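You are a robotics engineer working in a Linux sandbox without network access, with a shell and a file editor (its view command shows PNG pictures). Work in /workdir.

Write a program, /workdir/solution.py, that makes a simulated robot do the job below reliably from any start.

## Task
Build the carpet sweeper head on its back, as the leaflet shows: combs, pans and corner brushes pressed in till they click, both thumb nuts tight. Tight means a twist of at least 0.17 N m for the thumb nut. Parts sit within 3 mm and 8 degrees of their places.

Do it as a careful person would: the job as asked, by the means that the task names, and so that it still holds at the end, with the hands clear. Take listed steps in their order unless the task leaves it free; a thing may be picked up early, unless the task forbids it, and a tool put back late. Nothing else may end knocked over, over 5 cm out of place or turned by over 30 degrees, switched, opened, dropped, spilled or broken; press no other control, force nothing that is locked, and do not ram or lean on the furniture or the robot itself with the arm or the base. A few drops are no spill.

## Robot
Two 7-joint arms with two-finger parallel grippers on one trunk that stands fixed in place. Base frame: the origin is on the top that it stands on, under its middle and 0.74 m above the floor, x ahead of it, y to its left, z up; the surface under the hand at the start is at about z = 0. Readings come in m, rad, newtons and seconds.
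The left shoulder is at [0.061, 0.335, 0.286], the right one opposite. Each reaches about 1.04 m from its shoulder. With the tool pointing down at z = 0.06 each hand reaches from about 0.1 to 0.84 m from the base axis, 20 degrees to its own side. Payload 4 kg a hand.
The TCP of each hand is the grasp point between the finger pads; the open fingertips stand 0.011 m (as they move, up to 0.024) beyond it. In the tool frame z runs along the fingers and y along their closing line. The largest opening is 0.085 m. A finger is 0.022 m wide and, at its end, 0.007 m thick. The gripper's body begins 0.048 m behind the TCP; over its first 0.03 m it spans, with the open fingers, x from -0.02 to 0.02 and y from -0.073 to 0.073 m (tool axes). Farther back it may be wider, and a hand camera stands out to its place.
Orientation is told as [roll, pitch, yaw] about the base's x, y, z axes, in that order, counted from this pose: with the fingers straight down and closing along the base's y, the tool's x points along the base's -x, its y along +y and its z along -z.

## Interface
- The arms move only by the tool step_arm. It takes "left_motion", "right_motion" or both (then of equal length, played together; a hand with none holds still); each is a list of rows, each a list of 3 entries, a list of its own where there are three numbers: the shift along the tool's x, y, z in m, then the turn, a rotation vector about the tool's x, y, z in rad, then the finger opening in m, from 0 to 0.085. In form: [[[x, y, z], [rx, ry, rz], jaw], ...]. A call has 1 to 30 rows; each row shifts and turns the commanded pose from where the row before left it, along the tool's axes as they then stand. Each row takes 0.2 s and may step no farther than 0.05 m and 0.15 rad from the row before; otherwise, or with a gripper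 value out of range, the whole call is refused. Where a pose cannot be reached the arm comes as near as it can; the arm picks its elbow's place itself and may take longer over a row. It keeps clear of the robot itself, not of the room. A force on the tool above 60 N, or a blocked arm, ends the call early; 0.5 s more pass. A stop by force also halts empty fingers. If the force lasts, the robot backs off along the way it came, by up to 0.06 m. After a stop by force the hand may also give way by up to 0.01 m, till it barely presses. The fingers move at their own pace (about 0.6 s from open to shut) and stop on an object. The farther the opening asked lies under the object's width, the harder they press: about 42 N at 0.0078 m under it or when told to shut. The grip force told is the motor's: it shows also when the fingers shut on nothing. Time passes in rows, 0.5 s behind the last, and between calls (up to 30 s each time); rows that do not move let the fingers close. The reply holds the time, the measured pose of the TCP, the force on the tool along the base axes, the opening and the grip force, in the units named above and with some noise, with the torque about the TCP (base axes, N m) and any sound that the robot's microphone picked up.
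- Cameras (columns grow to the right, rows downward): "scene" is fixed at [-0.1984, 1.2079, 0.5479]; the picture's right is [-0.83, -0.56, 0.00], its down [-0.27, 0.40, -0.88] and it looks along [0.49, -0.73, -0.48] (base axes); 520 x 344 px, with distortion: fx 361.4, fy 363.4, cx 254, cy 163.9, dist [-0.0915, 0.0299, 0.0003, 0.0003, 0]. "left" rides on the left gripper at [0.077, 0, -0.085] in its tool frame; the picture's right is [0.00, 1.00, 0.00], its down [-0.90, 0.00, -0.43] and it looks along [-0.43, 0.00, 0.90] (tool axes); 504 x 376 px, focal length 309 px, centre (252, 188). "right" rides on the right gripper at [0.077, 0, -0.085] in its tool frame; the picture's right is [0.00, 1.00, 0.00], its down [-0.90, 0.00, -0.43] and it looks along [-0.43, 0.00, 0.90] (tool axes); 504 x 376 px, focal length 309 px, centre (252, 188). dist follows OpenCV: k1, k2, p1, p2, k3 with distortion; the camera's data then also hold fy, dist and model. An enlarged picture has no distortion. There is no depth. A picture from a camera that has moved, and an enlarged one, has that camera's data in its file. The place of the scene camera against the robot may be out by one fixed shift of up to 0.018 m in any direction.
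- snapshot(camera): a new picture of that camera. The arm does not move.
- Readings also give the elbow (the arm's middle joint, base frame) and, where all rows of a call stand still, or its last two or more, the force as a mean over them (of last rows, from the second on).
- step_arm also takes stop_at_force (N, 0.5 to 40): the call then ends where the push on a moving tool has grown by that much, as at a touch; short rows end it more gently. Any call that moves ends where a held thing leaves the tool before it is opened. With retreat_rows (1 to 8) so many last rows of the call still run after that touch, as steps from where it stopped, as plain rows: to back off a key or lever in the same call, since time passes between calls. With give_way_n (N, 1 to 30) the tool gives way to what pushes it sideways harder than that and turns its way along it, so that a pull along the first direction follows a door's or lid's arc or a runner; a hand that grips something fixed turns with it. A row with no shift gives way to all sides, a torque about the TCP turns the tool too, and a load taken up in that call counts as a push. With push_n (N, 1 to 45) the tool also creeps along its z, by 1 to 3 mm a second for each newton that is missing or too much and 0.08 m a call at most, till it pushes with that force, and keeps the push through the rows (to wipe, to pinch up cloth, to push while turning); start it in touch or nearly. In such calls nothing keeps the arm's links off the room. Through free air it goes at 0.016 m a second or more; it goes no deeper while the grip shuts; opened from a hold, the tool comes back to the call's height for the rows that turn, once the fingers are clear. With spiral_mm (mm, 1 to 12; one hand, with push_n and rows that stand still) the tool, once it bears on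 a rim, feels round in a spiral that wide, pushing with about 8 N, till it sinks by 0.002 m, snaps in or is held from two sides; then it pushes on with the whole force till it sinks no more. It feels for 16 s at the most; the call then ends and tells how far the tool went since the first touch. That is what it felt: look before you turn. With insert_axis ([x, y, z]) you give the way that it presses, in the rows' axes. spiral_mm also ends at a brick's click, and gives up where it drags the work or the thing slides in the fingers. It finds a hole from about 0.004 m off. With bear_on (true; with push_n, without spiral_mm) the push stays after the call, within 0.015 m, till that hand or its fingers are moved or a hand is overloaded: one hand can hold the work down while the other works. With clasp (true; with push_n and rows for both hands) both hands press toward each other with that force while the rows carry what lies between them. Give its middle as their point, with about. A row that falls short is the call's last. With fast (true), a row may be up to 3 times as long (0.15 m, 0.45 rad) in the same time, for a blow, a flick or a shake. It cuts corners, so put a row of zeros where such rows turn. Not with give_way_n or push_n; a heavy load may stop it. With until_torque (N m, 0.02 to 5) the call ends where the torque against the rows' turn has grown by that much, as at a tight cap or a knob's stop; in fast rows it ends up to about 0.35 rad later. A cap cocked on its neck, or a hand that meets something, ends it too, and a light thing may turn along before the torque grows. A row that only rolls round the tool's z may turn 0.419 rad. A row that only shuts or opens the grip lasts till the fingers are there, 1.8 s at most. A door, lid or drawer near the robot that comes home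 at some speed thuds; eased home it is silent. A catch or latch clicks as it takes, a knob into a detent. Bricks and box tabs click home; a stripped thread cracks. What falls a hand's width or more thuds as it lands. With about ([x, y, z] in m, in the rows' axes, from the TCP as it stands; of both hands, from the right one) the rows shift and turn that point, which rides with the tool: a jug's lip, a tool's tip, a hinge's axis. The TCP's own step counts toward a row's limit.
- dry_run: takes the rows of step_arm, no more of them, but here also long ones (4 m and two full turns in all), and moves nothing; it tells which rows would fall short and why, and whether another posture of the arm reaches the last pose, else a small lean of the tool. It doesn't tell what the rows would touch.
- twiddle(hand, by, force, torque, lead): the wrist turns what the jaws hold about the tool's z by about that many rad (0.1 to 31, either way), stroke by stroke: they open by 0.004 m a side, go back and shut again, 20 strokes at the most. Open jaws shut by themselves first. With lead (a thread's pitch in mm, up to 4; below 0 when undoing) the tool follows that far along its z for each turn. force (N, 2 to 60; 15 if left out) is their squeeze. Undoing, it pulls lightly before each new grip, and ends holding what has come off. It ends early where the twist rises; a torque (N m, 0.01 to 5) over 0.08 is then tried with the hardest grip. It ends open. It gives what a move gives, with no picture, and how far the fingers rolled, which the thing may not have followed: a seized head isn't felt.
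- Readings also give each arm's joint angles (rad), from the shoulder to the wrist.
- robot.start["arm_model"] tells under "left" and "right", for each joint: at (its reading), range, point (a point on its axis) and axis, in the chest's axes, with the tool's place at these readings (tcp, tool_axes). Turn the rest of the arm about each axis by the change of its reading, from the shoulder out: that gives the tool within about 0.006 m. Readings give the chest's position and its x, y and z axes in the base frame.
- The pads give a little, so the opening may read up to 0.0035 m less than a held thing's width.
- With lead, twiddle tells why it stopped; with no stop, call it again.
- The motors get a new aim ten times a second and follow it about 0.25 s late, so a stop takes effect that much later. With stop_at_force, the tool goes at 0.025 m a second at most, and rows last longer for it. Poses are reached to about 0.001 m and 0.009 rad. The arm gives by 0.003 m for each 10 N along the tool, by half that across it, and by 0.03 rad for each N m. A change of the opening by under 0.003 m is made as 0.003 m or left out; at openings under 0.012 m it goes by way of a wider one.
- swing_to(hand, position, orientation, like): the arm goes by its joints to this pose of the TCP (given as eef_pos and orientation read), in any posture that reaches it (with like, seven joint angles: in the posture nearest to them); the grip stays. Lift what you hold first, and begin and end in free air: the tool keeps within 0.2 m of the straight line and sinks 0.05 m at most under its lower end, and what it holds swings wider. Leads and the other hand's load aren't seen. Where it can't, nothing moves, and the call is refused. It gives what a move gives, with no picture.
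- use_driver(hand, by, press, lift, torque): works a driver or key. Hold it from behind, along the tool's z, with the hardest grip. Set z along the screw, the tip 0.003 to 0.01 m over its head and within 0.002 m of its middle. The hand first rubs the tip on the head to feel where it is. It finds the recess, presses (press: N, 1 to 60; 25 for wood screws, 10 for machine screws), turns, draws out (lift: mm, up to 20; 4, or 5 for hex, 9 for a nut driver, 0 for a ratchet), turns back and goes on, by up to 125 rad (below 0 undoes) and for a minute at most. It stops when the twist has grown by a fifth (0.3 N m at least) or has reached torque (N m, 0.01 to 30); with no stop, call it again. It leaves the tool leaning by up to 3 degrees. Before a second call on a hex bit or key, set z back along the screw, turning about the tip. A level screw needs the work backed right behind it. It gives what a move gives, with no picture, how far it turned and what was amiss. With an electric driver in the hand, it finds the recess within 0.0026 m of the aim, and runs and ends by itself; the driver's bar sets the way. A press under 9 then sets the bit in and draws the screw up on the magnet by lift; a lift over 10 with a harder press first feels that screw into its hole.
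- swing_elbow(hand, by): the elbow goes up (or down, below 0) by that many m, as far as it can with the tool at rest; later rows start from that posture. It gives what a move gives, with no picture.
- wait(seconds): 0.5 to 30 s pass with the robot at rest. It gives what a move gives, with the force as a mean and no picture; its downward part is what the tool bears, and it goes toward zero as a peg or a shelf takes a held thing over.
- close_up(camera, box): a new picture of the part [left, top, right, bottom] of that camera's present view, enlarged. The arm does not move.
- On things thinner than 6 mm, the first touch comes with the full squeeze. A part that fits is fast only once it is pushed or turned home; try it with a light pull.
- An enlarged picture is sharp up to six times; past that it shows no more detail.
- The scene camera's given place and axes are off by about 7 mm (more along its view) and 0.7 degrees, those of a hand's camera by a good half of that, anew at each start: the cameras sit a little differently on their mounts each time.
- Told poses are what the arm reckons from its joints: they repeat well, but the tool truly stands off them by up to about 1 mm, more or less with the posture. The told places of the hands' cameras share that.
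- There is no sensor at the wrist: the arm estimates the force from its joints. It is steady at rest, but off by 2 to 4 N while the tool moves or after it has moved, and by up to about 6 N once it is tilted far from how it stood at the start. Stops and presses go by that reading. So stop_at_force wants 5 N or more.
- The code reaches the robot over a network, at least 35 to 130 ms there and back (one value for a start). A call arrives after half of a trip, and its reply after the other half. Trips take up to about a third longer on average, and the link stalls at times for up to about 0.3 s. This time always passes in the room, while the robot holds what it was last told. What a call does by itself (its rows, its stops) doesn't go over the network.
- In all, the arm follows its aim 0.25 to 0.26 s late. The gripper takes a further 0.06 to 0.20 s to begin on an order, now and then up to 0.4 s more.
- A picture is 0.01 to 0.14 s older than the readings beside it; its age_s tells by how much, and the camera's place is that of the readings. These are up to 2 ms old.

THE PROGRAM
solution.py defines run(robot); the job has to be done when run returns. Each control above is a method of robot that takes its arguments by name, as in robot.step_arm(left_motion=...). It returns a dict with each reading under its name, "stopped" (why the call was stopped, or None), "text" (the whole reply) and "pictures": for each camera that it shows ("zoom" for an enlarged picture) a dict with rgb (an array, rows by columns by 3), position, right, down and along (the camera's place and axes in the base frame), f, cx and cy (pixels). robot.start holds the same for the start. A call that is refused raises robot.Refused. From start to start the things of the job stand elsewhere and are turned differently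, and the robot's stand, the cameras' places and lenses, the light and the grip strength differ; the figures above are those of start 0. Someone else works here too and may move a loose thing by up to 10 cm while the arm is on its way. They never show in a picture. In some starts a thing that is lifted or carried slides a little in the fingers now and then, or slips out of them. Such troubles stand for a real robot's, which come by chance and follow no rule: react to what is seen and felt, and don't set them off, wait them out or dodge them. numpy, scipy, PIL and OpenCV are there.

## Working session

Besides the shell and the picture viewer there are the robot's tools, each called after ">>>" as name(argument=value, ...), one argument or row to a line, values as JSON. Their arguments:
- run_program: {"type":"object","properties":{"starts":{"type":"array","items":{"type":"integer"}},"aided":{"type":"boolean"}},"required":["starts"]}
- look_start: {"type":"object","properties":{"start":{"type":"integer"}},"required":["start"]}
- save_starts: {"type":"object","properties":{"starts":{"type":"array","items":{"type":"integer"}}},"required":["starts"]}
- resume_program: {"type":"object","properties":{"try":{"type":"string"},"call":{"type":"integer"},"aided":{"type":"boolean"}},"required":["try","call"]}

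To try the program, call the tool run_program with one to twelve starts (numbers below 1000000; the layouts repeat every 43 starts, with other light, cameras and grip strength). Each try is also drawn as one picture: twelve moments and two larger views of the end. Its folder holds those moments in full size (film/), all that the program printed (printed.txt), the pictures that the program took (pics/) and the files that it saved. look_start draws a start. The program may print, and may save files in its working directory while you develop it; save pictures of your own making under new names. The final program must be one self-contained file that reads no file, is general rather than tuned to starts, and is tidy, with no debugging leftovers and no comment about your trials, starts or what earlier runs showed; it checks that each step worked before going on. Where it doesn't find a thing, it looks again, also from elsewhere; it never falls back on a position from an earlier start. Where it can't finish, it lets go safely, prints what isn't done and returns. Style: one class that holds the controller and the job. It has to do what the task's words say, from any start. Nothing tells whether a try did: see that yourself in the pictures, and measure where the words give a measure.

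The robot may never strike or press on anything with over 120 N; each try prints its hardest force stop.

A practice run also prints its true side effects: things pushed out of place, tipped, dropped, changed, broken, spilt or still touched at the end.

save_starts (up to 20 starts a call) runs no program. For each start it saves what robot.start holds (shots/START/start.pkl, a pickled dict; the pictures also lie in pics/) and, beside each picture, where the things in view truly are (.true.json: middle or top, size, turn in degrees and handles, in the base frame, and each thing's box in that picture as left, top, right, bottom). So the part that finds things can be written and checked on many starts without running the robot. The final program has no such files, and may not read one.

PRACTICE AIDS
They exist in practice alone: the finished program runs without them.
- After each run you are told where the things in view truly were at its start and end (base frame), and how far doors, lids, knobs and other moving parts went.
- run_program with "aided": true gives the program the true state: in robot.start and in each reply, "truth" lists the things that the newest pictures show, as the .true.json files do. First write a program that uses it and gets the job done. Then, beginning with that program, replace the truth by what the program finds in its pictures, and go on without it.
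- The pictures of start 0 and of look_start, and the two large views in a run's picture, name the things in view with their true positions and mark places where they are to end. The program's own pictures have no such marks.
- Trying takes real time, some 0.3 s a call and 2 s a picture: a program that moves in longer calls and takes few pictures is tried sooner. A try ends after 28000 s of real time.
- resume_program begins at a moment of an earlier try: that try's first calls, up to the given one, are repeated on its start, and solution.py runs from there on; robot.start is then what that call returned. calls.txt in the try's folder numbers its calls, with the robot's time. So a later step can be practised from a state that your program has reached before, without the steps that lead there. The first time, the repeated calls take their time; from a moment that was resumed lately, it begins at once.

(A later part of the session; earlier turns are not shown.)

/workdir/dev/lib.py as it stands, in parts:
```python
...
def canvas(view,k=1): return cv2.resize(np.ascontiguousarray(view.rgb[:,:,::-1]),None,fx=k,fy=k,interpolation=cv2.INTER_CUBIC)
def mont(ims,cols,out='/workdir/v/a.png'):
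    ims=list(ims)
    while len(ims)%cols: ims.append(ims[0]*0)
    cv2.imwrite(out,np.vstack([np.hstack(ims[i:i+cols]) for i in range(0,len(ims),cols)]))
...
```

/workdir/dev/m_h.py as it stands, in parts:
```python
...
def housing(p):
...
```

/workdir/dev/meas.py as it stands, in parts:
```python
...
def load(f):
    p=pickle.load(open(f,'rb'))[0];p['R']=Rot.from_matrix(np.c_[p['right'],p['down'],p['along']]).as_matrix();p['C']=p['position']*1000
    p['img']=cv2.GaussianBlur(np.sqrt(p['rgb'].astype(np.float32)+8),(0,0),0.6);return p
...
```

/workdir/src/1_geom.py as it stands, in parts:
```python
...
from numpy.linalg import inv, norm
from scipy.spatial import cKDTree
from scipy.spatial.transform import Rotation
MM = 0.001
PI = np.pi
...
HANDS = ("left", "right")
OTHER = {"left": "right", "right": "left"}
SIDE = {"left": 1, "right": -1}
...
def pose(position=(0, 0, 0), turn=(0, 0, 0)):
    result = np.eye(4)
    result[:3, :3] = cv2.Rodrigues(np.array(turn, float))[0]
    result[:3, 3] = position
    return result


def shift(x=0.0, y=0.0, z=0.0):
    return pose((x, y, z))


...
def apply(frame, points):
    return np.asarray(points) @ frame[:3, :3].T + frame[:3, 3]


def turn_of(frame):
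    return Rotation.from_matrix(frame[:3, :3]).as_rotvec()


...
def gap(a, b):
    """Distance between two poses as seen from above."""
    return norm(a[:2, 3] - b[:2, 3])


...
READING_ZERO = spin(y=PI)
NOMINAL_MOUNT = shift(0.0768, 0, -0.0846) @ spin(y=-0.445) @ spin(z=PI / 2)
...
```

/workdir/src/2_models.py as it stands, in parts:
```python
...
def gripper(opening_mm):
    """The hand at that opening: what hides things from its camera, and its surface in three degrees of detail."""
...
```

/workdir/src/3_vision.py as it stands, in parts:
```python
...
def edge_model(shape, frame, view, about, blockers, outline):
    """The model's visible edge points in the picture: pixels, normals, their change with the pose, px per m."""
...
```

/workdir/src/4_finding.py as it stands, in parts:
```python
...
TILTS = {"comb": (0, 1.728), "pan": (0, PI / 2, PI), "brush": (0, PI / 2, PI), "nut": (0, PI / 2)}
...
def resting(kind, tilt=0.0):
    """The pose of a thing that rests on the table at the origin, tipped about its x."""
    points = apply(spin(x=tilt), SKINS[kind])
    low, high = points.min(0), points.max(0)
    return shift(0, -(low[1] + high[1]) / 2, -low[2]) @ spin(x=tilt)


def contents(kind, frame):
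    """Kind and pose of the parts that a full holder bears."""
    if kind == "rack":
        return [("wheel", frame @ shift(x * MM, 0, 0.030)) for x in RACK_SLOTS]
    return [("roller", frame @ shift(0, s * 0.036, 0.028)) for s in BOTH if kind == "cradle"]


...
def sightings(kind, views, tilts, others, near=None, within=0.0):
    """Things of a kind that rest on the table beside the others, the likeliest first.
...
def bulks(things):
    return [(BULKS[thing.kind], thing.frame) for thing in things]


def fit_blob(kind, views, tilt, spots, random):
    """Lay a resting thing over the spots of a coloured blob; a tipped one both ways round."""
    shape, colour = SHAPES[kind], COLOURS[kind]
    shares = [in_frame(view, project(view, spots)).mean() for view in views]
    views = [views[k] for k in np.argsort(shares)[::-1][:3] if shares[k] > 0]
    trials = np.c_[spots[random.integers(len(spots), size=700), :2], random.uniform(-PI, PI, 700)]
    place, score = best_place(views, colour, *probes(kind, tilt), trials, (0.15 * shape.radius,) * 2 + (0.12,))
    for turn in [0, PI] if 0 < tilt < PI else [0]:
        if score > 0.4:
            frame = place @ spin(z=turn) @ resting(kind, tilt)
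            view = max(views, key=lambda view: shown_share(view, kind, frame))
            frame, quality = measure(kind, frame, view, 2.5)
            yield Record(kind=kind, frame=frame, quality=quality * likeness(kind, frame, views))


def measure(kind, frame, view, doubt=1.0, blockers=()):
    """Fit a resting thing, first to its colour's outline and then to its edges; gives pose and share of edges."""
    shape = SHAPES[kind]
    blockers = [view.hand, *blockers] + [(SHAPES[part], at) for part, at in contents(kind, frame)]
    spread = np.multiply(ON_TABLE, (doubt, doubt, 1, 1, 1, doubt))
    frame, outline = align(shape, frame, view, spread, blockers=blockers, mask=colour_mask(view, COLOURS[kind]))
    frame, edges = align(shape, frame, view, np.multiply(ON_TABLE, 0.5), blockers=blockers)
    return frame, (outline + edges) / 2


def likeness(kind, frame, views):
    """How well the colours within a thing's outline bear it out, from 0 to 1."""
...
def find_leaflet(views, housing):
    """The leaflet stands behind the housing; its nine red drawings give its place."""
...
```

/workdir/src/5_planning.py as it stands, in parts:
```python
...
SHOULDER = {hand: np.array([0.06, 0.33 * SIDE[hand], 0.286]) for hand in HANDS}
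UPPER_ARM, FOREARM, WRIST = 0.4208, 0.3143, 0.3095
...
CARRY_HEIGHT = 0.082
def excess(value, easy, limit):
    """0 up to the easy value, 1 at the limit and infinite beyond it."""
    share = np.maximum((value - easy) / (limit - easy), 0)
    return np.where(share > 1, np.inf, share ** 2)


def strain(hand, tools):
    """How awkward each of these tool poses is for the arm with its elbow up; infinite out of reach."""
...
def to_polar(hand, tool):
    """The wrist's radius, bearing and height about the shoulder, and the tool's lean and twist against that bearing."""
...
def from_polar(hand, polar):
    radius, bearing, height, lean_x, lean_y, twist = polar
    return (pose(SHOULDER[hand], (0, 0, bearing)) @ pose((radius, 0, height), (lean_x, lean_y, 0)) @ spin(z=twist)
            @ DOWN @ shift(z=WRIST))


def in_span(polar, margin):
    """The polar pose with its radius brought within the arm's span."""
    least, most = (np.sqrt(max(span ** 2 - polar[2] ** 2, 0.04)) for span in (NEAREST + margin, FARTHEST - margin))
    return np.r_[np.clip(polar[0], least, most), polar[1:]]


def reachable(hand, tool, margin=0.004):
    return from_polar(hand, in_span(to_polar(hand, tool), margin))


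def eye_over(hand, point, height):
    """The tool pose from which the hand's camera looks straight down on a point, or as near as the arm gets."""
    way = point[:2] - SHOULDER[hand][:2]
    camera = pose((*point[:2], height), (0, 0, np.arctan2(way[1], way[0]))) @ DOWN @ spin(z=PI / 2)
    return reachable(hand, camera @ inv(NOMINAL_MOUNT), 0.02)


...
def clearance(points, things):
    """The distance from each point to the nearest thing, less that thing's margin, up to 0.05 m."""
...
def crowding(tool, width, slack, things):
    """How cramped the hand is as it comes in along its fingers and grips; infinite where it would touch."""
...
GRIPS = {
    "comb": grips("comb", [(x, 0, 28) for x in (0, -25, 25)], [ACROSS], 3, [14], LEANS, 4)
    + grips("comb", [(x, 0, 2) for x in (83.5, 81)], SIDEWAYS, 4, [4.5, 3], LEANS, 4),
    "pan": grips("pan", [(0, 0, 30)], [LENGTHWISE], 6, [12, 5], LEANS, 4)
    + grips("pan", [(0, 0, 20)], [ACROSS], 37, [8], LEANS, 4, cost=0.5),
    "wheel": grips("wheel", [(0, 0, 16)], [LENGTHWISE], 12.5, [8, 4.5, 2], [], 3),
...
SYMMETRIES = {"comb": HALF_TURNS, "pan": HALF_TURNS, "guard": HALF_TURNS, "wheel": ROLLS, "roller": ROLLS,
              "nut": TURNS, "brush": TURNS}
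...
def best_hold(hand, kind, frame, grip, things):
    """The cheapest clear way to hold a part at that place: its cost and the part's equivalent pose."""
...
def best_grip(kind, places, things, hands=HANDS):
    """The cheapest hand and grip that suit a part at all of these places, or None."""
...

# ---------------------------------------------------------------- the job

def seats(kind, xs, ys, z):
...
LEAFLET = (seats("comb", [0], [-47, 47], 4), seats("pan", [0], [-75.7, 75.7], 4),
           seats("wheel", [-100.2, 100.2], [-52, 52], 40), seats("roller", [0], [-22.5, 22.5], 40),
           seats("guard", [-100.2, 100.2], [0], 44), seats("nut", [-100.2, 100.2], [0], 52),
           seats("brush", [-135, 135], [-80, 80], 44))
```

```bash
cd /workdir; cat > src/6_builder.py <<'E'
class Trouble(Exception):
    """A step went wrong and may be tried again."""


class SweeperBuilder:
    """Drives both arms, keeps track of the things on the table, and does the job."""

    def __init__(self, robot):
        self.robot, self.state = robot, robot.start
        self.jaw = dict.fromkeys(HANDS, OPEN)
        self.mount = dict.fromkeys(HANDS, NOMINAL_MOUNT)
        self.held = dict.fromkeys(HANDS)
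        self.things = [Record(kind="robot", frame=np.eye(4), base=None)]
        self.housing, self.overview, self.sounds = None, [], ""

    # ------------------------------------------------------------ moving

    def tool(self, hand):
        turn = Rotation.from_euler("xyz", self.state[f"{hand}_orientation"]).as_rotvec()
        return pose(self.state[f"{hand}_eef_pos"], turn) @ READING_ZERO

    def call(self, control, **arguments):
        self.state = getattr(self.robot, control)(**arguments)
        self.sounds += str(self.state.get("sound", ""))
        return self.state["stopped"]

    def rows(self, hand, poses, pace=1.0):
        """Rows that lead the tool from where it stands through these poses."""
        rows, last = [], self.tool(hand)
        for goal in poses:
            step = inv(last) @ goal
            way, turn = step[:3, 3], turn_of(step)
            count = int(max(norm(way) / 0.049, norm(turn) / 0.147) / pace) + 1
            rows += [[(way @ pose(turn=turn * k / count)[:3, :3] / count).tolist(), (turn / count).tolist(), self.jaw[hand]]
                     for k in range(count)]
            last = goal
        return rows

    def move(self, hand, *poses, pace=1.0, rest=0, **options):
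        """Go through the poses in straight lines, then rest some rows. Gives the reason if the move was stopped."""
        rows = self.rows(hand, poses, pace) + [[[0, 0, 0], [0, 0, 0], self.jaw[hand]]] * rest
        for k in range(0, len(rows), 30):
            if self.call("step_arm", **{f"{hand}_motion": rows[k:k + 30]}, **options):
                return self.state["stopped"]
        return None

    def go(self, hand, *poses, **options):
        """A move through free air."""
        if self.move(hand, *poses, **options):
            raise Trouble(f"the {hand} hand was stopped on its way")

    def settle(self, hand, goal, within=0.0003):
        """Correct the small rest of a move until the tool reads as standing at the goal."""
        for _ in range(4):
            miss = inv(goal) @ self.tool(hand)
            if max(norm(miss[:2, 3]), abs(miss[2, 3]) / 2, 0.06 * norm(turn_of(miss))) < within:
                return
            self.go(hand, goal, rest=1)
        if norm((inv(goal) @ self.tool(hand))[:3, 3]) > 0.003:
            raise Trouble(f"the {hand} hand fell short")

    def feel(self, hand, goal, force=8):
        """Move gently towards the goal. Tells whether the hand met something."""
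        return self.move(hand, goal, pace=0.1, stop_at_force=force) is not None

    def set_jaw(self, hand, opening):
        self.jaw[hand] = float(np.clip(opening, 0, OPEN))
        self.move(hand, rest=2)

    def swept(self, hand):
        """Points on the hand and on what it holds, in the tool's frame."""
        held = self.held[hand]
        shape = gripper(round((held.width if held else self.jaw[hand]) / MM))
        return np.vstack([shape.fingers[::7], shape.links[::3], shape.body]
                         + ([apply(held.tool_part, SKINS[held.kind][::5])] if held else []))

    def aloft(self, hand, tool):
        """That tool pose, raised until the hand and its load are at carrying height."""
        return reachable(hand, shift(z=max(0, CARRY_HEIGHT - apply(tool, self.swept(hand))[:, 2].min())) @ tool)

    def travel(self, hand, goal):
        """Go to a pose at carrying height or over it, on an arc about the shoulder that clears the things."""
        start = self.aloft(hand, self.tool(hand))
        a, b, points = to_polar(hand, start), to_polar(hand, goal), self.swept(hand)
        ends = min(clearance(apply(tool, points), self.things).min() for tool in (start, goal))
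        count = int(max(norm((b - a) * (1, max(a[0], b[0]), 1, 0, 0, 0)) / 0.042, norm((b - a)[3:]) / 0.12)) + 1
        for rise, inward in DETOURS:
            path, steps = [start], np.linspace(0, 1, count + 1 + int(50 * max(rise, abs(inward))))
            for t in steps[1:-1]:
                polar, bulge = a + t * (b - a), min(1, 4 * t, 4 - 4 * t)
                polar[2] += bulge * (rise + max(a[2], b[2]) - polar[2])
                polar[0] -= bulge * inward
                path.append(self.aloft(hand, from_polar(hand, in_span(polar, 0.025 * bulge))))
            if (all(clearance(apply(tool, points), self.things).min() > min(0.015, ends - 0.002) for tool in path)
                    and self.in_reach(hand, path + [goal])):
                return self.go(hand, *path, goal, rest=1)
        raise Trouble(f"the {hand} hand has no clear way")

    def in_reach(self, hand, path):
        some = path[:-1:1 + len(path) // 20] + path[-1:]
        reply = self.robot.dry_run(**{f"{hand}_motion": self.rows(hand, some, pace=20)})
        return "fall short" not in reply["text"]

    def lookout(self, hand, bearing, radius=0.43):
        spot = SHOULDER[hand] + radius * np.array([np.cos(bearing), SIDE[hand] * np.sin(bearing), 0])
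        return eye_over(hand, spot, 0.53)

    def park(self, hand):
        """Take a hand out of the other's way, high on its own side."""
        if gap(self.tool(hand), self.lookout(hand, 1.25)) > 0.03:
            self.jaw[hand] = OPEN
            self.travel(hand, self.lookout(hand, 1.25))

    def unfold(self):
        """Bring both arms from any posture to their lookouts, elbows up."""
        for hand in HANDS:
            self.go(hand, shift(z=max(0, 0.38 - self.tool(hand)[2, 3])) @ shift(x=-0.03) @ self.tool(hand))
        for hand in sorted(HANDS, key=lambda hand: -SIDE[hand] * self.tool(hand)[1, 3]):
            goal = self.lookout(hand, 1.25)
            orientation = Rotation.from_matrix((goal @ inv(READING_ZERO))[:3, :3]).as_euler("xyz")
            self.call("swing_to", hand=hand, position=goal[:3, 3].tolist(), orientation=orientation.tolist(),
                      like=[-SIDE[hand] * 1.25, 0.1, 0, 1.6, 0, 1.0, 0])

    # ------------------------------------------------------------ seeing

    def look(self, hand):
        picture = self.robot.snapshot(camera=hand)["pictures"][hand]
        return make_view(picture, self.tool(hand), self.mount[hand], self.state[f"{hand}_opening"])

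    def sweep(self, hand, radius):
        """Pictures of the table all round an arm."""
        views = []
        for bearing in (1.25, 0.42, -0.42, -1.25):
            self.travel(hand, self.lookout(hand, bearing, radius))
            views.append(self.look(hand))
        self.park(hand)
        return views

    def calibrate(self, hand, views):
        """Find how the camera sits on the hand from where the open fingers show in its pictures."""
        fingers = Record(**vars(views[0]))
        fingers.image, fingers.camera = np.mean([view.image for view in views], axis=0), NOMINAL_MOUNT
        error, _ = align(OPEN_PADS, np.eye(4), fingers, [0.004] * 3 + [0.007] * 3, about=NOMINAL_MOUNT, blockers=[])
        self.mount[hand] = inv(error) @ NOMINAL_MOUNT
        for view in views:
            view.camera = view.tool @ self.mount[hand]

    def survey(self):
        """Find the whole kit."""
        for hand in HANDS:
            views = self.sweep(hand, 0.43)
            self.calibrate(hand, views)
            self.overview += views
        self.housing = self.add(sightings("housing", self.overview, [0], self.things)[0])
        self.add(Record(kind="leaflet", frame=find_leaflet(self.overview, self.housing.frame)[0]))
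        for kind, count in STOCK.items():
            found = sightings(kind, self.overview, TILTS[kind] if kind == "comb" else [0], self.things,
                              self.housing.frame, 0.5 if count == 1 else 0.75)
            if kind == "rack":
                found.sort(key=lambda rack: -rack.quality - min(
                    likeness(*wheel, self.overview) for wheel in contents(kind, rack.frame)))
            for thing in found[:count]:
                self.add(thing)
                for part, frame in contents(kind, thing.frame):
                    self.add(Record(kind=part, frame=frame), thing)

    def add(self, thing, base=None):
        thing.base = base
        self.things.append(thing)
        return thing

    def remove(self, thing):
        self.things = self.others(thing)

    def others(self, thing):
        return [other for other in self.things if other is not thing]

    def riders(self, thing):
        return [other for other in self.things if other.base is thing]

    def relocate(self, thing, frame):
        for rider in self.riders(thing):
            rider.frame = frame @ inv(thing.frame) @ rider.frame
        thing.frame = frame

    def blockers(self, hand, view, things):
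        held = self.held[hand]
        return [view.hand] + bulks(things) + ([(BULKS[held.kind], view.tool @ held.tool_part)] if held else [])

    def track(self, hand, view, thing):
        """Measure anew a thing that stands on the table. Tells whether it is still there."""
        nearby = [other for other in self.others(thing) if gap(other.frame, thing.frame) < 0.25]
        blockers = self.blockers(hand, view, nearby)
        frame, quality = measure(thing.kind, thing.frame, view, 1.0, blockers)
        if quality > 0.4:
            self.relocate(thing, frame)
        return quality > 0.4

    def find_again(self, hand, thing):
        """Look for a thing from further off, around where it last was."""
        self.travel(hand, eye_over(hand, thing.frame[:3, 3], 0.45))
        found = sightings(thing.kind, [self.look(hand)], TILTS.get(thing.kind, [0]),
                          [other for other in self.others(thing) if other.base is not thing], thing.frame, 0.2)
        if found:
            self.relocate(thing, found[0].frame)
        raise Trouble(f"the {thing.kind} was not in its place")

    def check_hold(self, hand, view):
        """Measure where the held part lies between the fingers."""
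        held = self.held[hand]
        frame, share = align(SHAPES[held.kind], view.tool @ held.tool_part, view, IN_HAND, about=view.tool)
        held.tool_part = inv(view.tool) @ frame

    # ------------------------------------------------------------ handling parts

    def plan(self, part, seat):
        """How to take a part: so that it can go straight to its seat, or else in the easiest way."""
        others = self.others(part)
        plan = best_grip(part.kind, [part.frame, self.housing.frame @ seat.place], others)
        if plan is None:
            plan = best_grip(part.kind, [part.frame], others)
            if plan:
                plan.cost += 10
        return plan

    def pick_up(self, part, plan):
        hand, grip = plan.hand, plan.grip
        self.park(OTHER[hand])
        self.jaw[hand] = OPEN
        part_tool = inv(part.frame) @ plan.frames[0] @ grip.tool
        self.travel(hand, reachable(hand, part.frame @ part_tool @ shift(z=-0.115)))
        view = self.look(hand)
        if not self.track(hand, view, part.base or part):
            self.find_again(hand, part.base or part)
        if part.base:
            spread = (0.0015, 0.0005, 0.0005, 0.001, 0.005, 0.01)
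            part.frame = align(SHAPES[part.kind], part.frame, view, spread, about=part.frame,
                               blockers=[view.hand] + bulks(self.others(part)))[0]
        self.grasp(hand, part, grip, part.frame @ part_tool)
        self.go(hand, shift(z=0.03) @ self.tool(hand), pace=0.2)

    def grasp(self, hand, part, grip, tool):
        self.jaw[hand] = max(0.013, grip.width + 2 * grip.slack)
        self.go(hand, tool @ shift(z=-0.04), rest=1)
        self.settle(hand, tool @ shift(z=-0.04), 0.0008)
        if self.feel(hand, tool):
            raise Trouble(f"the fingers met something at the {part.kind}")
        self.settle(hand, tool, 0.0005)
        nominal, actual = inv(tool) @ part.frame, inv(self.tool(hand)) @ part.frame
        self.set_jaw(hand, 0)
        slide = actual @ inv(nominal)
        self.remove(part)
        self.held[hand] = Record(kind=part.kind, width=grip.width, slack=grip.slack,
                                 tool_part=pose(slide[:3, 3] * (1, 0, 1), turn_of(slide) * (0, 1, 0)) @ nominal)

    def present_grip(self, hand):
        held = self.held[hand]
        return Record(tool=inv(held.tool_part), width=held.width, slack=held.slack)

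    def let_go(self, hand, base=None):
        """Open the fingers a little and draw them back. Gives the part as it now rests."""
        held = self.held[hand]
        part = Record(kind=held.kind, frame=self.tool(hand) @ held.tool_part)
        self.set_jaw(hand, max(0.012, held.width + 2 * held.slack))
        self.held[hand] = None
        self.go(hand, self.tool(hand) @ shift(z=-0.045), pace=0.25)
        return self.add(part, base)

    def deliver(self, hand, seat):
        """Take the held part to its seat or, if this hand can't, a stage nearer. Tells whether it is seated."""
        kind, place = seat.kind, self.housing.frame @ seat.place
        cost, frame = best_hold(hand, kind, place, self.present_grip(hand), self.things)
        if cost < np.inf:
            return self.insert(hand, seat, inv(self.housing.frame) @ frame)
        spot = self.relay_spot(hand, seat)
        if spot is not None:
            self.set_down(hand, spot)
            return False
        self.hand_over(hand, seat)
        return self.deliver(OTHER[hand], seat)

    def relay_spot(self, hand, seat):
        """A bare spot where this hand can stand its part upright, and from where some hand can seat it."""
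        kind, grip, options = seat.kind, self.present_grip(hand), []
        ground = apply(resting(kind), SKINS[kind][::11]) * (1, 1, 0)
        kit = cKDTree([thing.frame[:2, 3] for thing in self.things if thing.kind in SHAPES])
        for x, y, yaw in product(np.arange(0.15, 0.6, 0.025), np.arange(-0.7, 0.8, 0.025), PI / 6 * np.arange(6)):
            frame = pose((x, y, 0), (0, 0, yaw))
            if kit.query((x, y))[0] < 0.2:
                room = clearance(apply(frame, ground) + (0, 0, 0.05), []).min()
                options.append((room, frame @ resting(kind)))
        return None

    def hand_over(self, giver, seat):
        """Pass the held part to the other hand in the air, for a grip that can seat it or stand it upright."""
        taker, held = OTHER[giver], self.held[giver]
        plan = best_grip(held.kind, [self.housing.frame @ seat.place], self.things, [taker])
        grip = GRIPS[held.kind][0]
        meeting = find_meeting(giver, self.present_grip(giver), held.kind, grip, self.things)
        self.travel(giver, meeting.giver)
        self.jaw[taker] = OPEN
        self.travel(taker, meeting.taker @ shift(z=-0.11))
        view = self.look(taker)
        expected = self.tool(giver) @ held.tool_part
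        blockers = [view.hand, (gripper(round(held.width / MM)).shape, self.tool(giver))]
        frame, share = align(SHAPES[held.kind], expected, view, (0.003, 0.002, 0.003, 0.01, 0.04, 0.01),
                             about=self.tool(giver), blockers=blockers)
        part = self.add(Record(kind=held.kind, frame=frame))
        self.grasp(taker, part, grip, frame @ inv(meeting.giver @ held.tool_part) @ meeting.taker)
        self.remove(self.let_go(giver))
        self.go(giver, reachable(giver, self.tool(giver) @ shift(z=-0.06)))
        self.park(giver)

    def insert(self, hand, seat, place):
        """Put the held part into its place in the housing."""
        held, entry = self.held[hand], ENTRIES[seat.kind]

        def goal(height=0.0):
            return self.housing.frame @ shift(z=height) @ place @ inv(held.tool_part)

        self.travel(hand, self.aloft(hand, goal(entry[0] + 0.005)))
        for height in entry:
            if height == entry[0]:
                view = self.look(hand)
                self.check_hold(hand, view)
                if not self.track(hand, view, self.housing):
                    self.find_again(hand, self.housing)
                self.go(hand, goal(height + 0.003), pace=0.3, rest=1)
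                self.settle(hand, goal(height + 0.003))
                view = self.look(hand)
                self.check_hold(hand, view)
                self.track(hand, view, self.housing)
            elif self.feel(hand, goal(height + 0.003)):
                raise Trouble("blocked")
            self.settle(hand, goal(height + 0.003))
        self.feel(hand, goal(-0.006))
        self.note("contact", hand, goal())
        if seat.kind in PRESSED:
            self.sounds = ""
            for force in (10, 16, 24, 32, 42):
                self.move(hand, rest=4, push_n=force)
                self.note(f"press {force}", hand, goal())
                if "click" in self.state["text"]:
                    break
        if seat.kind == "nut":
            for _ in range(4):
                self.call("twiddle", hand=hand, by=31, force=15, torque=0.25, lead=1.0)
                self.note("twiddle", hand, goal())
                if "twist" in self.state["text"]:
                    break
        part = self.let_go(hand, self.housing)
        part.frame = self.housing.frame @ seat.place
        self.jaw[hand] = OPEN
        self.go(hand, reachable(hand, self.tool(hand) @ shift(z=-0.06)), rest=1)
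        view = self.look(hand)
        self.track(hand, view, self.housing)
        self.seated(hand, view, part)
        return True

    def seated(self, hand, view, part):
        frame, share = align(SHAPES[part.kind], part.frame, view, (0.002, 0.002, 0.003, 0.02, 0.02, 0.02),
                             blockers=[view.hand] + bulks(self.others(part)))
        return share

    def note(self, what, hand, goal):
        print("  ", what, np.round((self.tool(hand) - goal)[:3, 3] / MM, 1))

    # ------------------------------------------------------------ the job

    def loose(self, kind):
        return [thing for thing in self.things if thing.kind == kind and thing.base is not self.housing]

    def install(self, open_seats):
        """Seat one more part of a step. Gives the seat that was filled, if any."""
        parts = self.loose(open_seats[0].kind)
        plans = [[self.plan(part, seat) for seat in open_seats] for part in parts]
        costs = np.array([[plan.cost if plan else 99 for plan in row] for row in plans])
        i, j = min(zip(*linear_sum_assignment(costs)), key=lambda pair: costs[pair])
        self.pick_up(parts[i], plans[i][j])
        return open_seats[j] if self.deliver(plans[i][j].hand, open_seats[j]) else None

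    def run(self):
        self.unfold()
        self.survey()
        for step in LEAFLET:
            open_seats = list(step)
            while open_seats:
                filled = self.install(open_seats)
                open_seats = [seat for seat in open_seats if seat is not filled]


def run(robot):
    SweeperBuilder(robot).run()
E
python3 - <<'E'
s=open('/workdir/src/5_planning.py').read()
s=s.replace('''# ---------------------------------------------------------------- the job
''','''def find_meeting(giver, given, kind, grip, things):
    """Tool poses in the air at which both hands hold a part, the giver by its present grip; or None."""
    taker, best = OTHER[giver], None
    frames = np.tile(np.eye(4), (12000, 1, 1))
    frames[:, :3, :3] = Rotation.random(len(frames), 0).as_matrix()
    frames[:, :3, 3] = np.random.default_rng(0).uniform((0.24, -0.08, 0.17), (0.42, 0.08, 0.24), (len(frames), 3))
    giving = frames @ given.tool
    shape, open_hand = gripper(round(given.width / MM) + 10), gripper(round(grip.width / MM) + 10)
    mine = cKDTree(apply(given.tool, np.vstack([shape.fingers, shape.links, shape.body])))
    for symmetry in SYMMETRIES[kind]:
        if mine.query(apply(symmetry @ grip.tool, np.vstack([open_hand.fingers, open_hand.links, open_hand.body])))[0].min() < 0.02:
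            continue
        taking = frames @ symmetry @ grip.tool
        apart = SIDE[giver] * ((giving - taking) @ (0, 0, -WRIST, 1))[:, 1]
        costs = (strain(giver, giving) + strain(taker, taking) + excess(apart, 0.42, 0.25)
                 + strain(giver, giving @ shift(z=-0.1)) + strain(taker, taking @ shift(z=-0.11)))
        for k in np.argsort(costs)[:5]:
            cost = costs[k] + crowding(giving[k], given.width, 0.04, things) + crowding(taking[k], grip.width, 0.04, things)
            if cost < (best.cost if best else np.inf):
                best = Record(cost=cost, giver=giving[k], taker=taking[k])
    return best


# ---------------------------------------------------------------- the job
''')
s=s.rstrip()+'''
STOCK = {"cradle": 1, "pan": 2, "comb": 2, "rack": 1, "guard": 2, "nut": 2, "brush": 4}
PRESSED = ("comb", "pan", "brush")
ENTRIES = {"comb": (0.041, 0.006), "pan": (0.041, 0.006), "wheel": (0.027, 0.007), "roller": (0.023, 0.007),
           "guard": (0.019,), "nut": (0.008,), "brush": (0.010,)}
OPEN = 0.085
IN_HAND = (0.002, 0.0003, 0.002, 0.004, 0.03, 0.004)
DETOURS = sorted(product((0, 0.04, 0.1, 0.2, 0.3), (0, 0.05, 0.1, 0.17, 0.25, -0.06)), key=lambda way: 2 * way[0] + abs(way[1]))


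'''
open('/workdir/src/5_planning.py','w').write(s)
s=open('/workdir/src/1_geom.py').read()
s=s.replace("from scipy.spatial import","from scipy.optimize import linear_sum_assignment\nfrom scipy.spatial import",1)
open('/workdir/src/1_geom.py','w').write(s)
s=open('/workdir/src/4_finding.py').read()
s=s.replace('''def measure(kind, frame, view, doubt=1.0, blockers=()):''','''def measure(kind, frame, view, doubt, blockers):''')
s=s.replace('''    blockers = [view.hand, *blockers] + [(SHAPES[part], at) for part, at in contents(kind, frame)]
''','')
s=s.replace('''            frame, quality = measure(kind, frame, view, 2.5)''','''            blockers = [view.hand] + [(SHAPES[part], at) for part, at in contents(kind, frame)]
            frame, quality = measure(kind, frame, view, 2.5, blockers)''')
open('/workdir/src/4_finding.py','w').write(s)
E
cat > dev/hook.py <<'E'


# ================= dev hook
import sys as _sys, pickle as _pk, time as _tm, traceback as _tb, io as _io
_log = open('log.txt', 'w'); _out = _sys.stdout; _print = print; _N = [0, 0]; _B = [None]
np.set_printoptions(precision=2, suppress=True, linewidth=220)
def _l(*a): _print(*a, file=_log, flush=True)
def print(*a, **k): _l('#', *a)
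def _who():
    f = _sys._getframe(2); n = []
    while f and f.f_code.co_name not in ('run', '_run'): n.append(f.f_code.co_name); f = f.f_back
    return '/'.join([x for x in n[::-1] if x not in ('call', 'move', 'go', 'install', 'deliver', '<genexpr>')][-3:])
class _Robot:
    def __init__(s, r): s._r = r; s.start = r.start; s.Refused = r.Refused
    def __getattr__(s, name):
        def f(**k):
            t0 = _tm.time(); r = getattr(s._r, name)(**k); _N[0] += 1
            if 'time' in r and 'left_eef_pos' in r:
                h = k.get('hand') or ('left' if 'left_motion' in k else 'right')
                extra = [x for x in r['text'].split('\n') if not x.startswith(('left', 'right', 'chest', 'time', 'truth')) and x]
                known = ('eef_pos', 'orientation', 'ft_force', 'mean force', 'torque', 'opening', 'grip_force', 'joint angles', 'elbow', "z of")
                extra += [x for x in r['text'].split('\n') if x.startswith(('left', 'right')) and not x.split(':')[0].endswith(known)]
                _l(f"c{_N[0]} t{r['time']:.0f} {h[0]} {_who()} n{len(k.get(h + '_motion', []))}", np.round(np.array(r[h + '_eef_pos']) * 1e3, 1), 'F', r.get(h + '_mean force', r[h + '_ft_force']),
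                   f"o{r[h + '_opening'] * 1e3:.1f} g{r[h + '_grip_force']:.0f}", ' | '.join(extra)[:330])
            elif name == 'dry_run' and 'fall short' in r['text']: _l(f'c{_N[0]} dry', _who(), r['text'][:260])
            s.truth = r.get('truth')
            return r
        return f
_mv = make_view
def make_view(picture, *a):
    v = _mv(picture, *a); v.rgb = picture['rgb']; _N[1] += 1; v.id = _N[1]; v.fits = []; b = _B[0]; _flush()
    v.meta = dict(who=_who(), call=_N[0], args=a, f=picture['f'], cx=picture['cx'], cy=picture['cy'], truth=getattr(b.robot, 'truth', None),
                  things=[(t.kind, t.frame.copy()) for t in b.things], held={h: x and dict(vars(x)) for h, x in b.held.items()})
    _B[1:] = [v]; _l(f'c{_N[0]} view {v.id}', v.meta['who']); return v
def _flush():
    for v in _B[1:]:
        cv2.imwrite(f'v{v.id:03}.png', v.rgb[:, :, ::-1]); _pk.dump((v.meta, v.fits), open(f'v{v.id:03}.pkl', 'wb'))
_al = align
def align(shape, frame, view, spread, about=None, blockers=None, mask=None):
    f, q = _al(shape, frame, view, spread, about, blockers, mask); w = _who()
    if 'fit_blob' not in w and 'sightings' not in w:
        kind = ([k for k, s in SHAPES.items() if s is shape] + ['?'])[0]; A = pose(frame[:3, 3]) if about is None else about; d = inv(A) @ f @ inv(frame) @ A
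        _l(f"   fit {kind}{'' if mask is None else ' mask'} q{q:.2f}", np.round(d[:3, 3] * 1e3, 1), np.round(np.degrees(turn_of(d)), 1))
        if mask is None and kind != '?': view.fits.append((kind, f, q, edge_model(shape, f, view, f, [view.hand] if blockers is None else blockers, False)[0].astype(np.float32)))
    return f, q
def run(robot):
    b = _B[0] = SweeperBuilder(_Robot(robot)); t0 = _tm.time()
    try:
        if '_dev' in globals(): _dev(b)
        else: b.run()
    except Exception: _l(_tb.format_exc()); _print(_tb.format_exc()[-400:])
    _flush(); _l('END', round(_tm.time() - t0), 'cpu', round(_tm.process_time()))
    _print(''.join([x for x in open('log.txt') if x.startswith('#') and not x.startswith('#   ')][-8:])[-700:], 'real', round(_tm.time() - t0))
E
cat > dev/build.py <<'E'
import glob,sys
s=''.join(open(f).read().rstrip('\n')+'\n\n\n' for f in sorted(glob.glob('/workdir/src/[0-9]*.py'))).rstrip('\n')+'\n'
if 'final' not in sys.argv:
    s+=open('/workdir/dev/hook.py').read()
    for f in sys.argv[1:]: s+='\n'+open(f).read()
compile(s,'solution.py','exec'); open('/workdir/solution.py','w').write(s); print(len(s.splitlines()),'lines')
E
cat > dev/show.py <<'E'
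import sys,pickle,cv2,numpy as np,glob
# show.py run cols scale ids...
d=glob.glob(f'/workdir/runs/*{sys.argv[1]}')[-1] if not sys.argv[1][0].isdigit() or '_' in sys.argv[1] else sorted(glob.glob(f'/workdir/runs/*_start{sys.argv[1]}'))[-1]
cols=int(sys.argv[2]);k=float(sys.argv[3]);ims=[]
for a in sys.argv[4:]:
  r=a.rstrip('r').split('-')
  for i in range(int(r[0]),int(r[-1])+1):
    im=cv2.resize(cv2.imread(f'{d}/v{i:03}.png'),None,fx=k,fy=k,interpolation=cv2.INTER_CUBIC if k>1 else cv2.INTER_AREA); m,fits=pickle.load(open(f'{d}/v{i:03}.pkl','rb'))
    if not a.endswith('r'):
      for kind,f,q,px in fits:
        for p in np.round((px+.5)*k-.5).astype(int): im[p[1],p[0]]=(255,255,0) if kind in('housing','rack','cradle') else (255,0,255) if kind in('comb','nut') else (0,255,255)
    cv2.putText(im,f"{i} {m['who']} "+' '.join(f'{x[0]}{x[2]:.2f}' for x in fits),(2,10),0,.4,(255,255,255),1); ims.append(im)
while len(ims)%cols: ims.append(ims[0]*0)
cv2.imwrite('/workdir/v/a.png',np.vstack([np.hstack(ims[i:i+cols]) for i in range(0,len(ims),cols)]))
E
python3 dev/build.py
```

```text
1264 lines
```

>>> run_program(
  starts=[16,1],
)

```text
start 16: the program ran to its end; ended at 137 s after 72 calls; force stops 0; side effects: none; picture: runs/008_start16/film.png
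truly, at the start (base frame, m): sweeper housing middle [0.297, 0.142, 0.03], turned 99.0 degrees; brush roller middle [0.176, 0.483, 0.028], turned -107.0 degrees; wheel guard middle [0.39, -0.085, 0.004], turned -90.0 degrees; brush roller middle [0.245, 0.462, 0.028], turned -107.0 degrees; wheel guard middle [0.329, -0.201, 0.004], turned 176.0 degrees; sweeper wheel middle [0.213, -0.074, 0.03], turned -106.0 degrees; sweeper wheel middle [0.199, -0.124, 0.03], turned -106.0 degrees; sweeper wheel middle [0.185, -0.174, 0.03], turned -106.0 degrees; sweeper wheel middle [0.17, -0.224, 0.03], turned -106.0 degrees; brush comb middle [0.461, 0.266, 0.019], turned -91.0 degrees; dust pan middle [0.375, 0.417, 0.02], turned -93.0 degrees; thumb nut middle [0.307, -0.334, 0.005], turned -67.0 degrees; brush comb middle [0.459, 0.073, 0.019], turned -89.0 degrees; dust pan middle [0.49, 0.457, 0.02], turned 107.0 degrees; thumb nut middle [0.437, -0.25, 0.005], turned -63.0 degrees; corner brush middle [0.456, -0.149, 0.01], turned -17.0 degrees
truly, at the end (base frame, m): sweeper housing middle [0.298, 0.143, 0.03], turned 99.0 degrees; brush roller middle [0.176, 0.483, 0.028], turned -107.0 degrees; wheel guard middle [0.39, -0.085, 0.004], turned -90.0 degrees; brush roller middle [0.245, 0.462, 0.028], turned -107.0 degrees; wheel guard middle [0.329, -0.201, 0.004], turned 176.0 degrees; sweeper wheel middle [0.213, -0.074, 0.03], turned -106.0 degrees; sweeper wheel middle [0.199, -0.124, 0.03], turned -106.0 degrees; sweeper wheel middle [0.185, -0.174, 0.03], turned -106.0 degrees; sweeper wheel middle [0.17, -0.224, 0.03], turned -106.0 degrees; brush comb middle [0.461, 0.266, 0.019], turned -91.0 degrees; dust pan middle [0.375, 0.417, 0.02], turned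 -93.0 degrees; thumb nut middle [0.307, -0.334, 0.005], turned -67.0 degrees; brush comb middle [0.344, 0.151, 0.023], turned -81.0 degrees; dust pan middle [0.49, 0.457, 0.02], turned 107.0 degrees; thumb nut middle [0.437, -0.25, 0.005], turned -63.0 degrees; corner brush middle [0.456, -0.149, 0.01], turned -17.0 degrees
lse: b.run()
          ~~~~~^^
  File "solution.py", line 1206, in run
    filled = self.install(open_seats)
  File "solution.py", line 1197, in install
    self.pick_up(parts[i], plans[i][j])
    ~~~~~~~~~~~~^^^^^^^^^^^^^^^^^^^^^^^
  File "solution.py", line 1045, in pick_up
    hand, grip = plan.hand, plan.grip
                 ^^^^^^^^^
AttributeError: 'NoneType' object has no attribute 'hand'

 real 128

start 1: the program ran to its end; ended at 177 s after 95 calls; force stops 0; side effects: sweeper comb1 is still touched; picture: runs/008_start1/film.png
truly, at the start (base frame, m): sweeper housing middle [0.268, 0.157, 0.03], turned 90.0 degrees; brush roller middle [0.157, 0.439, 0.028], turned -86.0 degrees; wheel guard middle [0.56, -0.195, 0.004], turned 1.0 degrees; brush roller middle [0.229, 0.443, 0.028], turned -86.0 degrees; wheel guard middle [0.332, -0.173, 0.004], turned 6.0 degrees; sweeper wheel middle [0.249, -0.031, 0.03], turned -93.0 degrees; sweeper wheel middle [0.246, -0.083, 0.03], turned -93.0 degrees; sweeper wheel middle [0.244, -0.135, 0.03], turned -93.0 degrees; sweeper wheel middle [0.24, -0.187, 0.03], turned -93.0 degrees; brush comb middle [0.439, 0.291, 0.019], turned -76.0 degrees; dust pan middle [0.34, 0.427, 0.02], turned -99.0 degrees; thumb nut middle [0.473, -0.397, 0.005], turned -67.0 degrees; brush comb middle [0.439, 0.037, 0.005], turned -113.0 degrees; dust pan middle [0.522, 0.492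, 0.02], turned -157.0 degrees; thumb nut middle [0.462, -0.276, 0.005], turned -84.0 degrees; corner brush middle [0.327, -0.051, 0.01], turned 74.0 degrees
truly, at the end (base frame, m): sweeper housing middle [0.268, 0.158, 0.03], turned 90.0 degrees; brush roller middle [0.157, 0.439, 0.028], turned -86.0 degrees; wheel guard middle [0.56, -0.195, 0.004], turned 1.0 degrees; brush roller middle [0.229, 0.443, 0.028], turned -86.0 degrees; wheel guard middle [0.332, -0.173, 0.004], turned 6.0 degrees; sweeper wheel middle [0.249, -0.031, 0.03], turned -93.0 degrees; sweeper wheel middle [0.246, -0.083, 0.03], turned -93.0 degrees; sweeper wheel middle [0.244, -0.135, 0.03], turned -93.0 degrees; sweeper wheel middle [0.24, -0.187, 0.03], turned -93.0 degrees; brush comb middle [0.315, 0.157, 0.023], turned -90.0 degrees; dust pan middle [0.34, 0.427, 0.02], turned -99.0 degrees; thumb nut middle [0.473, -0.397, 0.005], turned -67.0 degrees; brush comb middle [0.407, 0.092, 0.191], turned -162.0 degrees; dust pan middle [0.522, 0.492, 0.02], turned -157.0 degrees; thumb nut middle [0.462, -0.276, 0.005], turned -84.0 degrees; corner brush middle [0.244, -0.282, 0.01], turned 88.0 degrees
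.py", line 1098, in deliver
    return self.deliver(OTHER[hand], seat)
           ~~~~~~~~~~~~^^^^^^^^^^^^^^^^^^^
  File "solution.py", line 1097, in deliver
    self.hand_over(hand, seat)
    ~~~~~~~~~~~~~~^^^^^^^^^^^^
  File "solution.py", line 1118, in hand_over
    self.travel(giver, meeting.giver)
                       ^^^^^^^^^^^^^
AttributeError: 'NoneType' object has no attribute 'giver'

 real 160
```

```bash
cd /workdir; cut -c1-250 runs/008_start16/log.txt | sed -n '1,140p'
```

```text
c1 t1 l unfold n2 [411.8 125.2 380.2] F [1.2, -0.4, 0.9] o85.1 g0 
c2 t2 r unfold n2 [ 445.5 -263.3  380.1] F [0.0, 0.2, -0.2] o85.1 g0 
c3 t13 r unfold n0 [ 185.5 -706.5  420.3] F [1.9, -0.9, 2.1] o85.1 g0 
c4 t21 l unfold n0 [184.9 706.9 420.4] F [0.5, -1.2, 0.9] o85.1 g0 
c6 t22 l survey/sweep/travel n3 [185.2 706.9 420.4] F [0.7, -0.9, 0.9] o85.1 g0 
c7 view 1 survey/sweep/look
c9 t26 l survey/sweep/travel n14 [422.6 490.9 420.3] F [-0.1, -0.6, 0.7] o85.1 g0 
c10 view 2 survey/sweep/look
c12 t29 l survey/sweep/travel n14 [422.  168.5 419.6] F [0.9, -0.3, -0.3] o85.1 g0 
c13 view 3 survey/sweep/look
c15 t33 l survey/sweep/travel n14 [186.1 -47.5 421.6] F [1.4, -1.1, -0.3] o85.1 g0 
c16 view 4 survey/sweep/look
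c18 t40 l sweep/park/travel n30 [265.9 666.9 417.7] F [2.8, -1.3, -0.8] o85.1 g0 
c19 t42 l sweep/park/travel n4 [182.9 706.2 417.6] F [1.5, -1.4, -0.8] o85.1 g0 
   fit ? q0.90 [-4.1  1.3  0.1] [ 0.2 -0.1  0.3]
c21 t43 r survey/sweep/travel n3 [ 185.4 -706.5  420.4] F [1.5, -0.8, 1.8] o85.1 g0 
c22 view 5 survey/sweep/look
c24 t47 r survey/sweep/travel n14 [ 421.6 -492.3  422.6] F [0.5, -0.2, 0.0] o85.1 g0 
c25 view 6 survey/sweep/look
c27 t50 r survey/sweep/travel n14 [ 422.5 -168.5  421.1] F [-0.4, -0.7, 0.6] o85.1 g0 
c28 view 7 survey/sweep/look
c30 t54 r survey/sweep/travel n14 [184.4  46.9 422.2] F [-0.7, -0.4, -0.6] o85.1 g0 
c31 view 8 survey/sweep/look
c33 t61 r sweep/park/travel n30 [ 265.8 -666.7  421.7] F [0.6, 0.3, 1.9] o85.1 g0 
c34 t63 r sweep/park/travel n4 [ 181.6 -706.1  421.4] F [1.5, 0.2, 1.3] o85.1 g0 
   fit ? q0.88 [ 0.6 -0.2  3.4] [ 0.1  0.1 -0.3]
c36 t93 r pick_up/travel n30 [511.9 -11.2 240.9] F [0.2, 0.6, 0.5] o85.1 g0 
c37 t95 r pick_up/travel n6 [460.5  70.3 148.1] F [0.2, 0.6, 0.0] o85.1 g0 
c38 view 9 pick_up/look
   fit comb mask q0.99 [-1.5  0.7  0.3] [-0.   0.  -0.1]
   fit comb q0.98 [ 0.2 -0.4 -0.1] [ 0.  0. -0.]
c39 t96 r pick_up/grasp n3 [459.4  73.   78.4] F [0.4, 0.7, -0.3] o12.9 g0 
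c40 t97 r pick_up/grasp/settle n2 [457.5  72.4  78. ] F [0.4, 0.6, 0.1] o12.9 g0 
c41 t98 r pick_up/grasp/settle n2 [458.6  72.9  78.3] F [0.5, 0.4, 0.0] o12.9 g0 
c42 t100 r pick_up/grasp/feel n9 [458.6  73.   37.4] F [1.3, -0.9, 0.3] o12.9 g0 
c43 t102 r pick_up/grasp/set_jaw n2 [458.8  73.   37.4] F [1.29, -0.5, 0.43] o3.2 g45 
c44 t103 r pick_up n4 [459.1  73.2  68. ] F [0.2, 0.5, -1.0] o3.2 g45 
c46 t106 r insert/travel n7 [341.7 149.4 118.9] F [0.9, 0.0, 0.9] o3.2 g45 
c47 view 10 insert/look
   fit comb q0.92 [-0.2  0.  -1.1] [ 0.   0.5 -0. ]
   fit housing mask q0.96 [ 0.1  0.  -0.2] [ 0.  -0.  -0.1]
   fit housing q0.96 [0.  0.2 0.2] [0.  0.  0.1]
c48 t108 r insert n4 [344.4 149.   84.7] F [0.4, 0.1, -0.2] o3.2 g45 
c49 t108 r insert/settle n2 [343.1 149.6  85.2] F [0.6, 0.3, -0.2] o3.2 g46 
c50 t110 r insert/settle n2 [343.3 148.2  84.8] F [0.7, 0.5, -0.1] o3.2 g45 
c51 t111 r insert/settle n2 [343.  149.5  84.5] F [0.5, 0.3, -0.7] o3.2 g45 
c52 t112 r insert/settle n2 [342.9 149.6  85.8] F [0.3, 0.2, -0.9] o3.2 g45 
c53 view 11 insert/look
   fit comb q0.93 [ 0.   0.  -0.2] [ 0. -0. -0.]
   fit housing mask q0.93 [-0.5 -0.1 -0.2] [ 0.  -0.  -0.3]
   fit housing q0.97 [0.1 0.3 0.3] [0.  0.  0.3]
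c54 t113 r insert/settle n2 [343.2 149.5  84.3] F [0.6, -0.3, -0.4] o3.2 g45 
c55 t114 r insert/settle n2 [343.3 149.6  84.6] F [0.5, -0.5, -0.3] o3.2 g45 
c56 t115 r insert/settle n2 [342.4 149.3  85.2] F [0.6, -0.1, -0.1] o3.2 g45 
c57 t116 r insert/settle n2 [343.5 149.6  85.2] F [0.5, -0.4, 0.2] o3.2 g45 
c58 t118 r insert/feel n8 [342.5 149.7  50.2] F [0.8, -1.0, 0.9] o3.2 g45 
c59 t120 r insert/settle n2 [342.5 149.7  50.2] F [0.8, -1.0, 1.0] o3.2 g45 
c60 t120 r insert/settle n2 [343.7 149.   49.9] F [0.5, -1.3, 0.8] o3.2 g45 
c61 t122 r insert/settle n2 [342.6 149.7  49.5] F [0.3, -1.0, 0.2] o3.2 g45 
c62 t122 r insert/settle n2 [342.8 149.8  49.7] F [0.3, -1.2, 0.0] o3.2 g45 
c63 t124 r insert/feel n4 [343.  149.5  42.9] F [-0.1, -0.8, 1.0] o3.2 g45 stopped in row 4 (right hand): the force on the tool changed by as much as was asked; the commanded pose now lies on the row's line, as far along as the tool got
#    contact [ 0. -0.  2.]
c64 t126 r insert n4 [343.3 149.8  42.5] F [-1.11, -2.98, 7.86] o3.2 g44 
#    press 10 [0.3 0.3 1.6]
c65 t127 r insert n4 [343.5 150.   42.3] F [-1.99, -4.4, 14.2] o3.2 g45 
#    press 16 [0.5 0.5 1.4]
c66 t128 r insert n4 [343.8 150.2  41.2] F [-3.25, -6.69, 21.93] o3.2 g45 heard: snap
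#    press 24 [0.8 0.7 0.3]
c67 t130 r insert n4 [344.1 150.9  41.3] F [-4.81, -9.18, 30.04] o3.2 g45 
#    press 32 [1.1 1.4 0.4]
c68 t131 r insert n4 [344.3 151.7  41.2] F [-6.45, -11.52, 40.06] o3.2 g45 
#    press 42 [1.3 2.2 0.3]
c69 t134 r insert/let_go/set_jaw n2 [344.1 151.1  41. ] F [-0.34, -0.75, 0.55] o12.0 g0 
c70 t135 r insert/let_go n4 [342.8 149.4  61.1] F [1.0, 1.5, 0.6] o12.0 g0 
c71 t137 r insert n3 [342.3 150.2 121.4] F [0.8, 0.6, -0.2] o85.1 g0 
c72 view 12 insert/look
   fit housing mask q0.91 [ 1.4  1.2 -0.2] [0.1 0.2 0.1]
   fit housing q0.88 [-0.   0.3  0.2] [-0.  -0.   0.1]
   fit comb q0.83 [-0.9  4.4  1.3] [-1.2 -0.1  0.1]
Traceback (most recent call last):
  File "solution.py", line 1261, in run
    else: b.run()
          ~~~~~^^
  File "solution.py", line 1206, in run
    filled = self.install(open_seats)
  File "solution.py", line 1197, in install
    self.pick_up(parts[i], plans[i][j])
    ~~~~~~~~~~~~^^^^^^^^^^^^^^^^^^^^^^^
  File "solution.py", line 1045, in pick_up
    hand, grip = plan.hand, plan.grip
                 ^^^^^^^^^
AttributeError: 'NoneType' object has no attribute 'hand'

END 128 cpu 25
```

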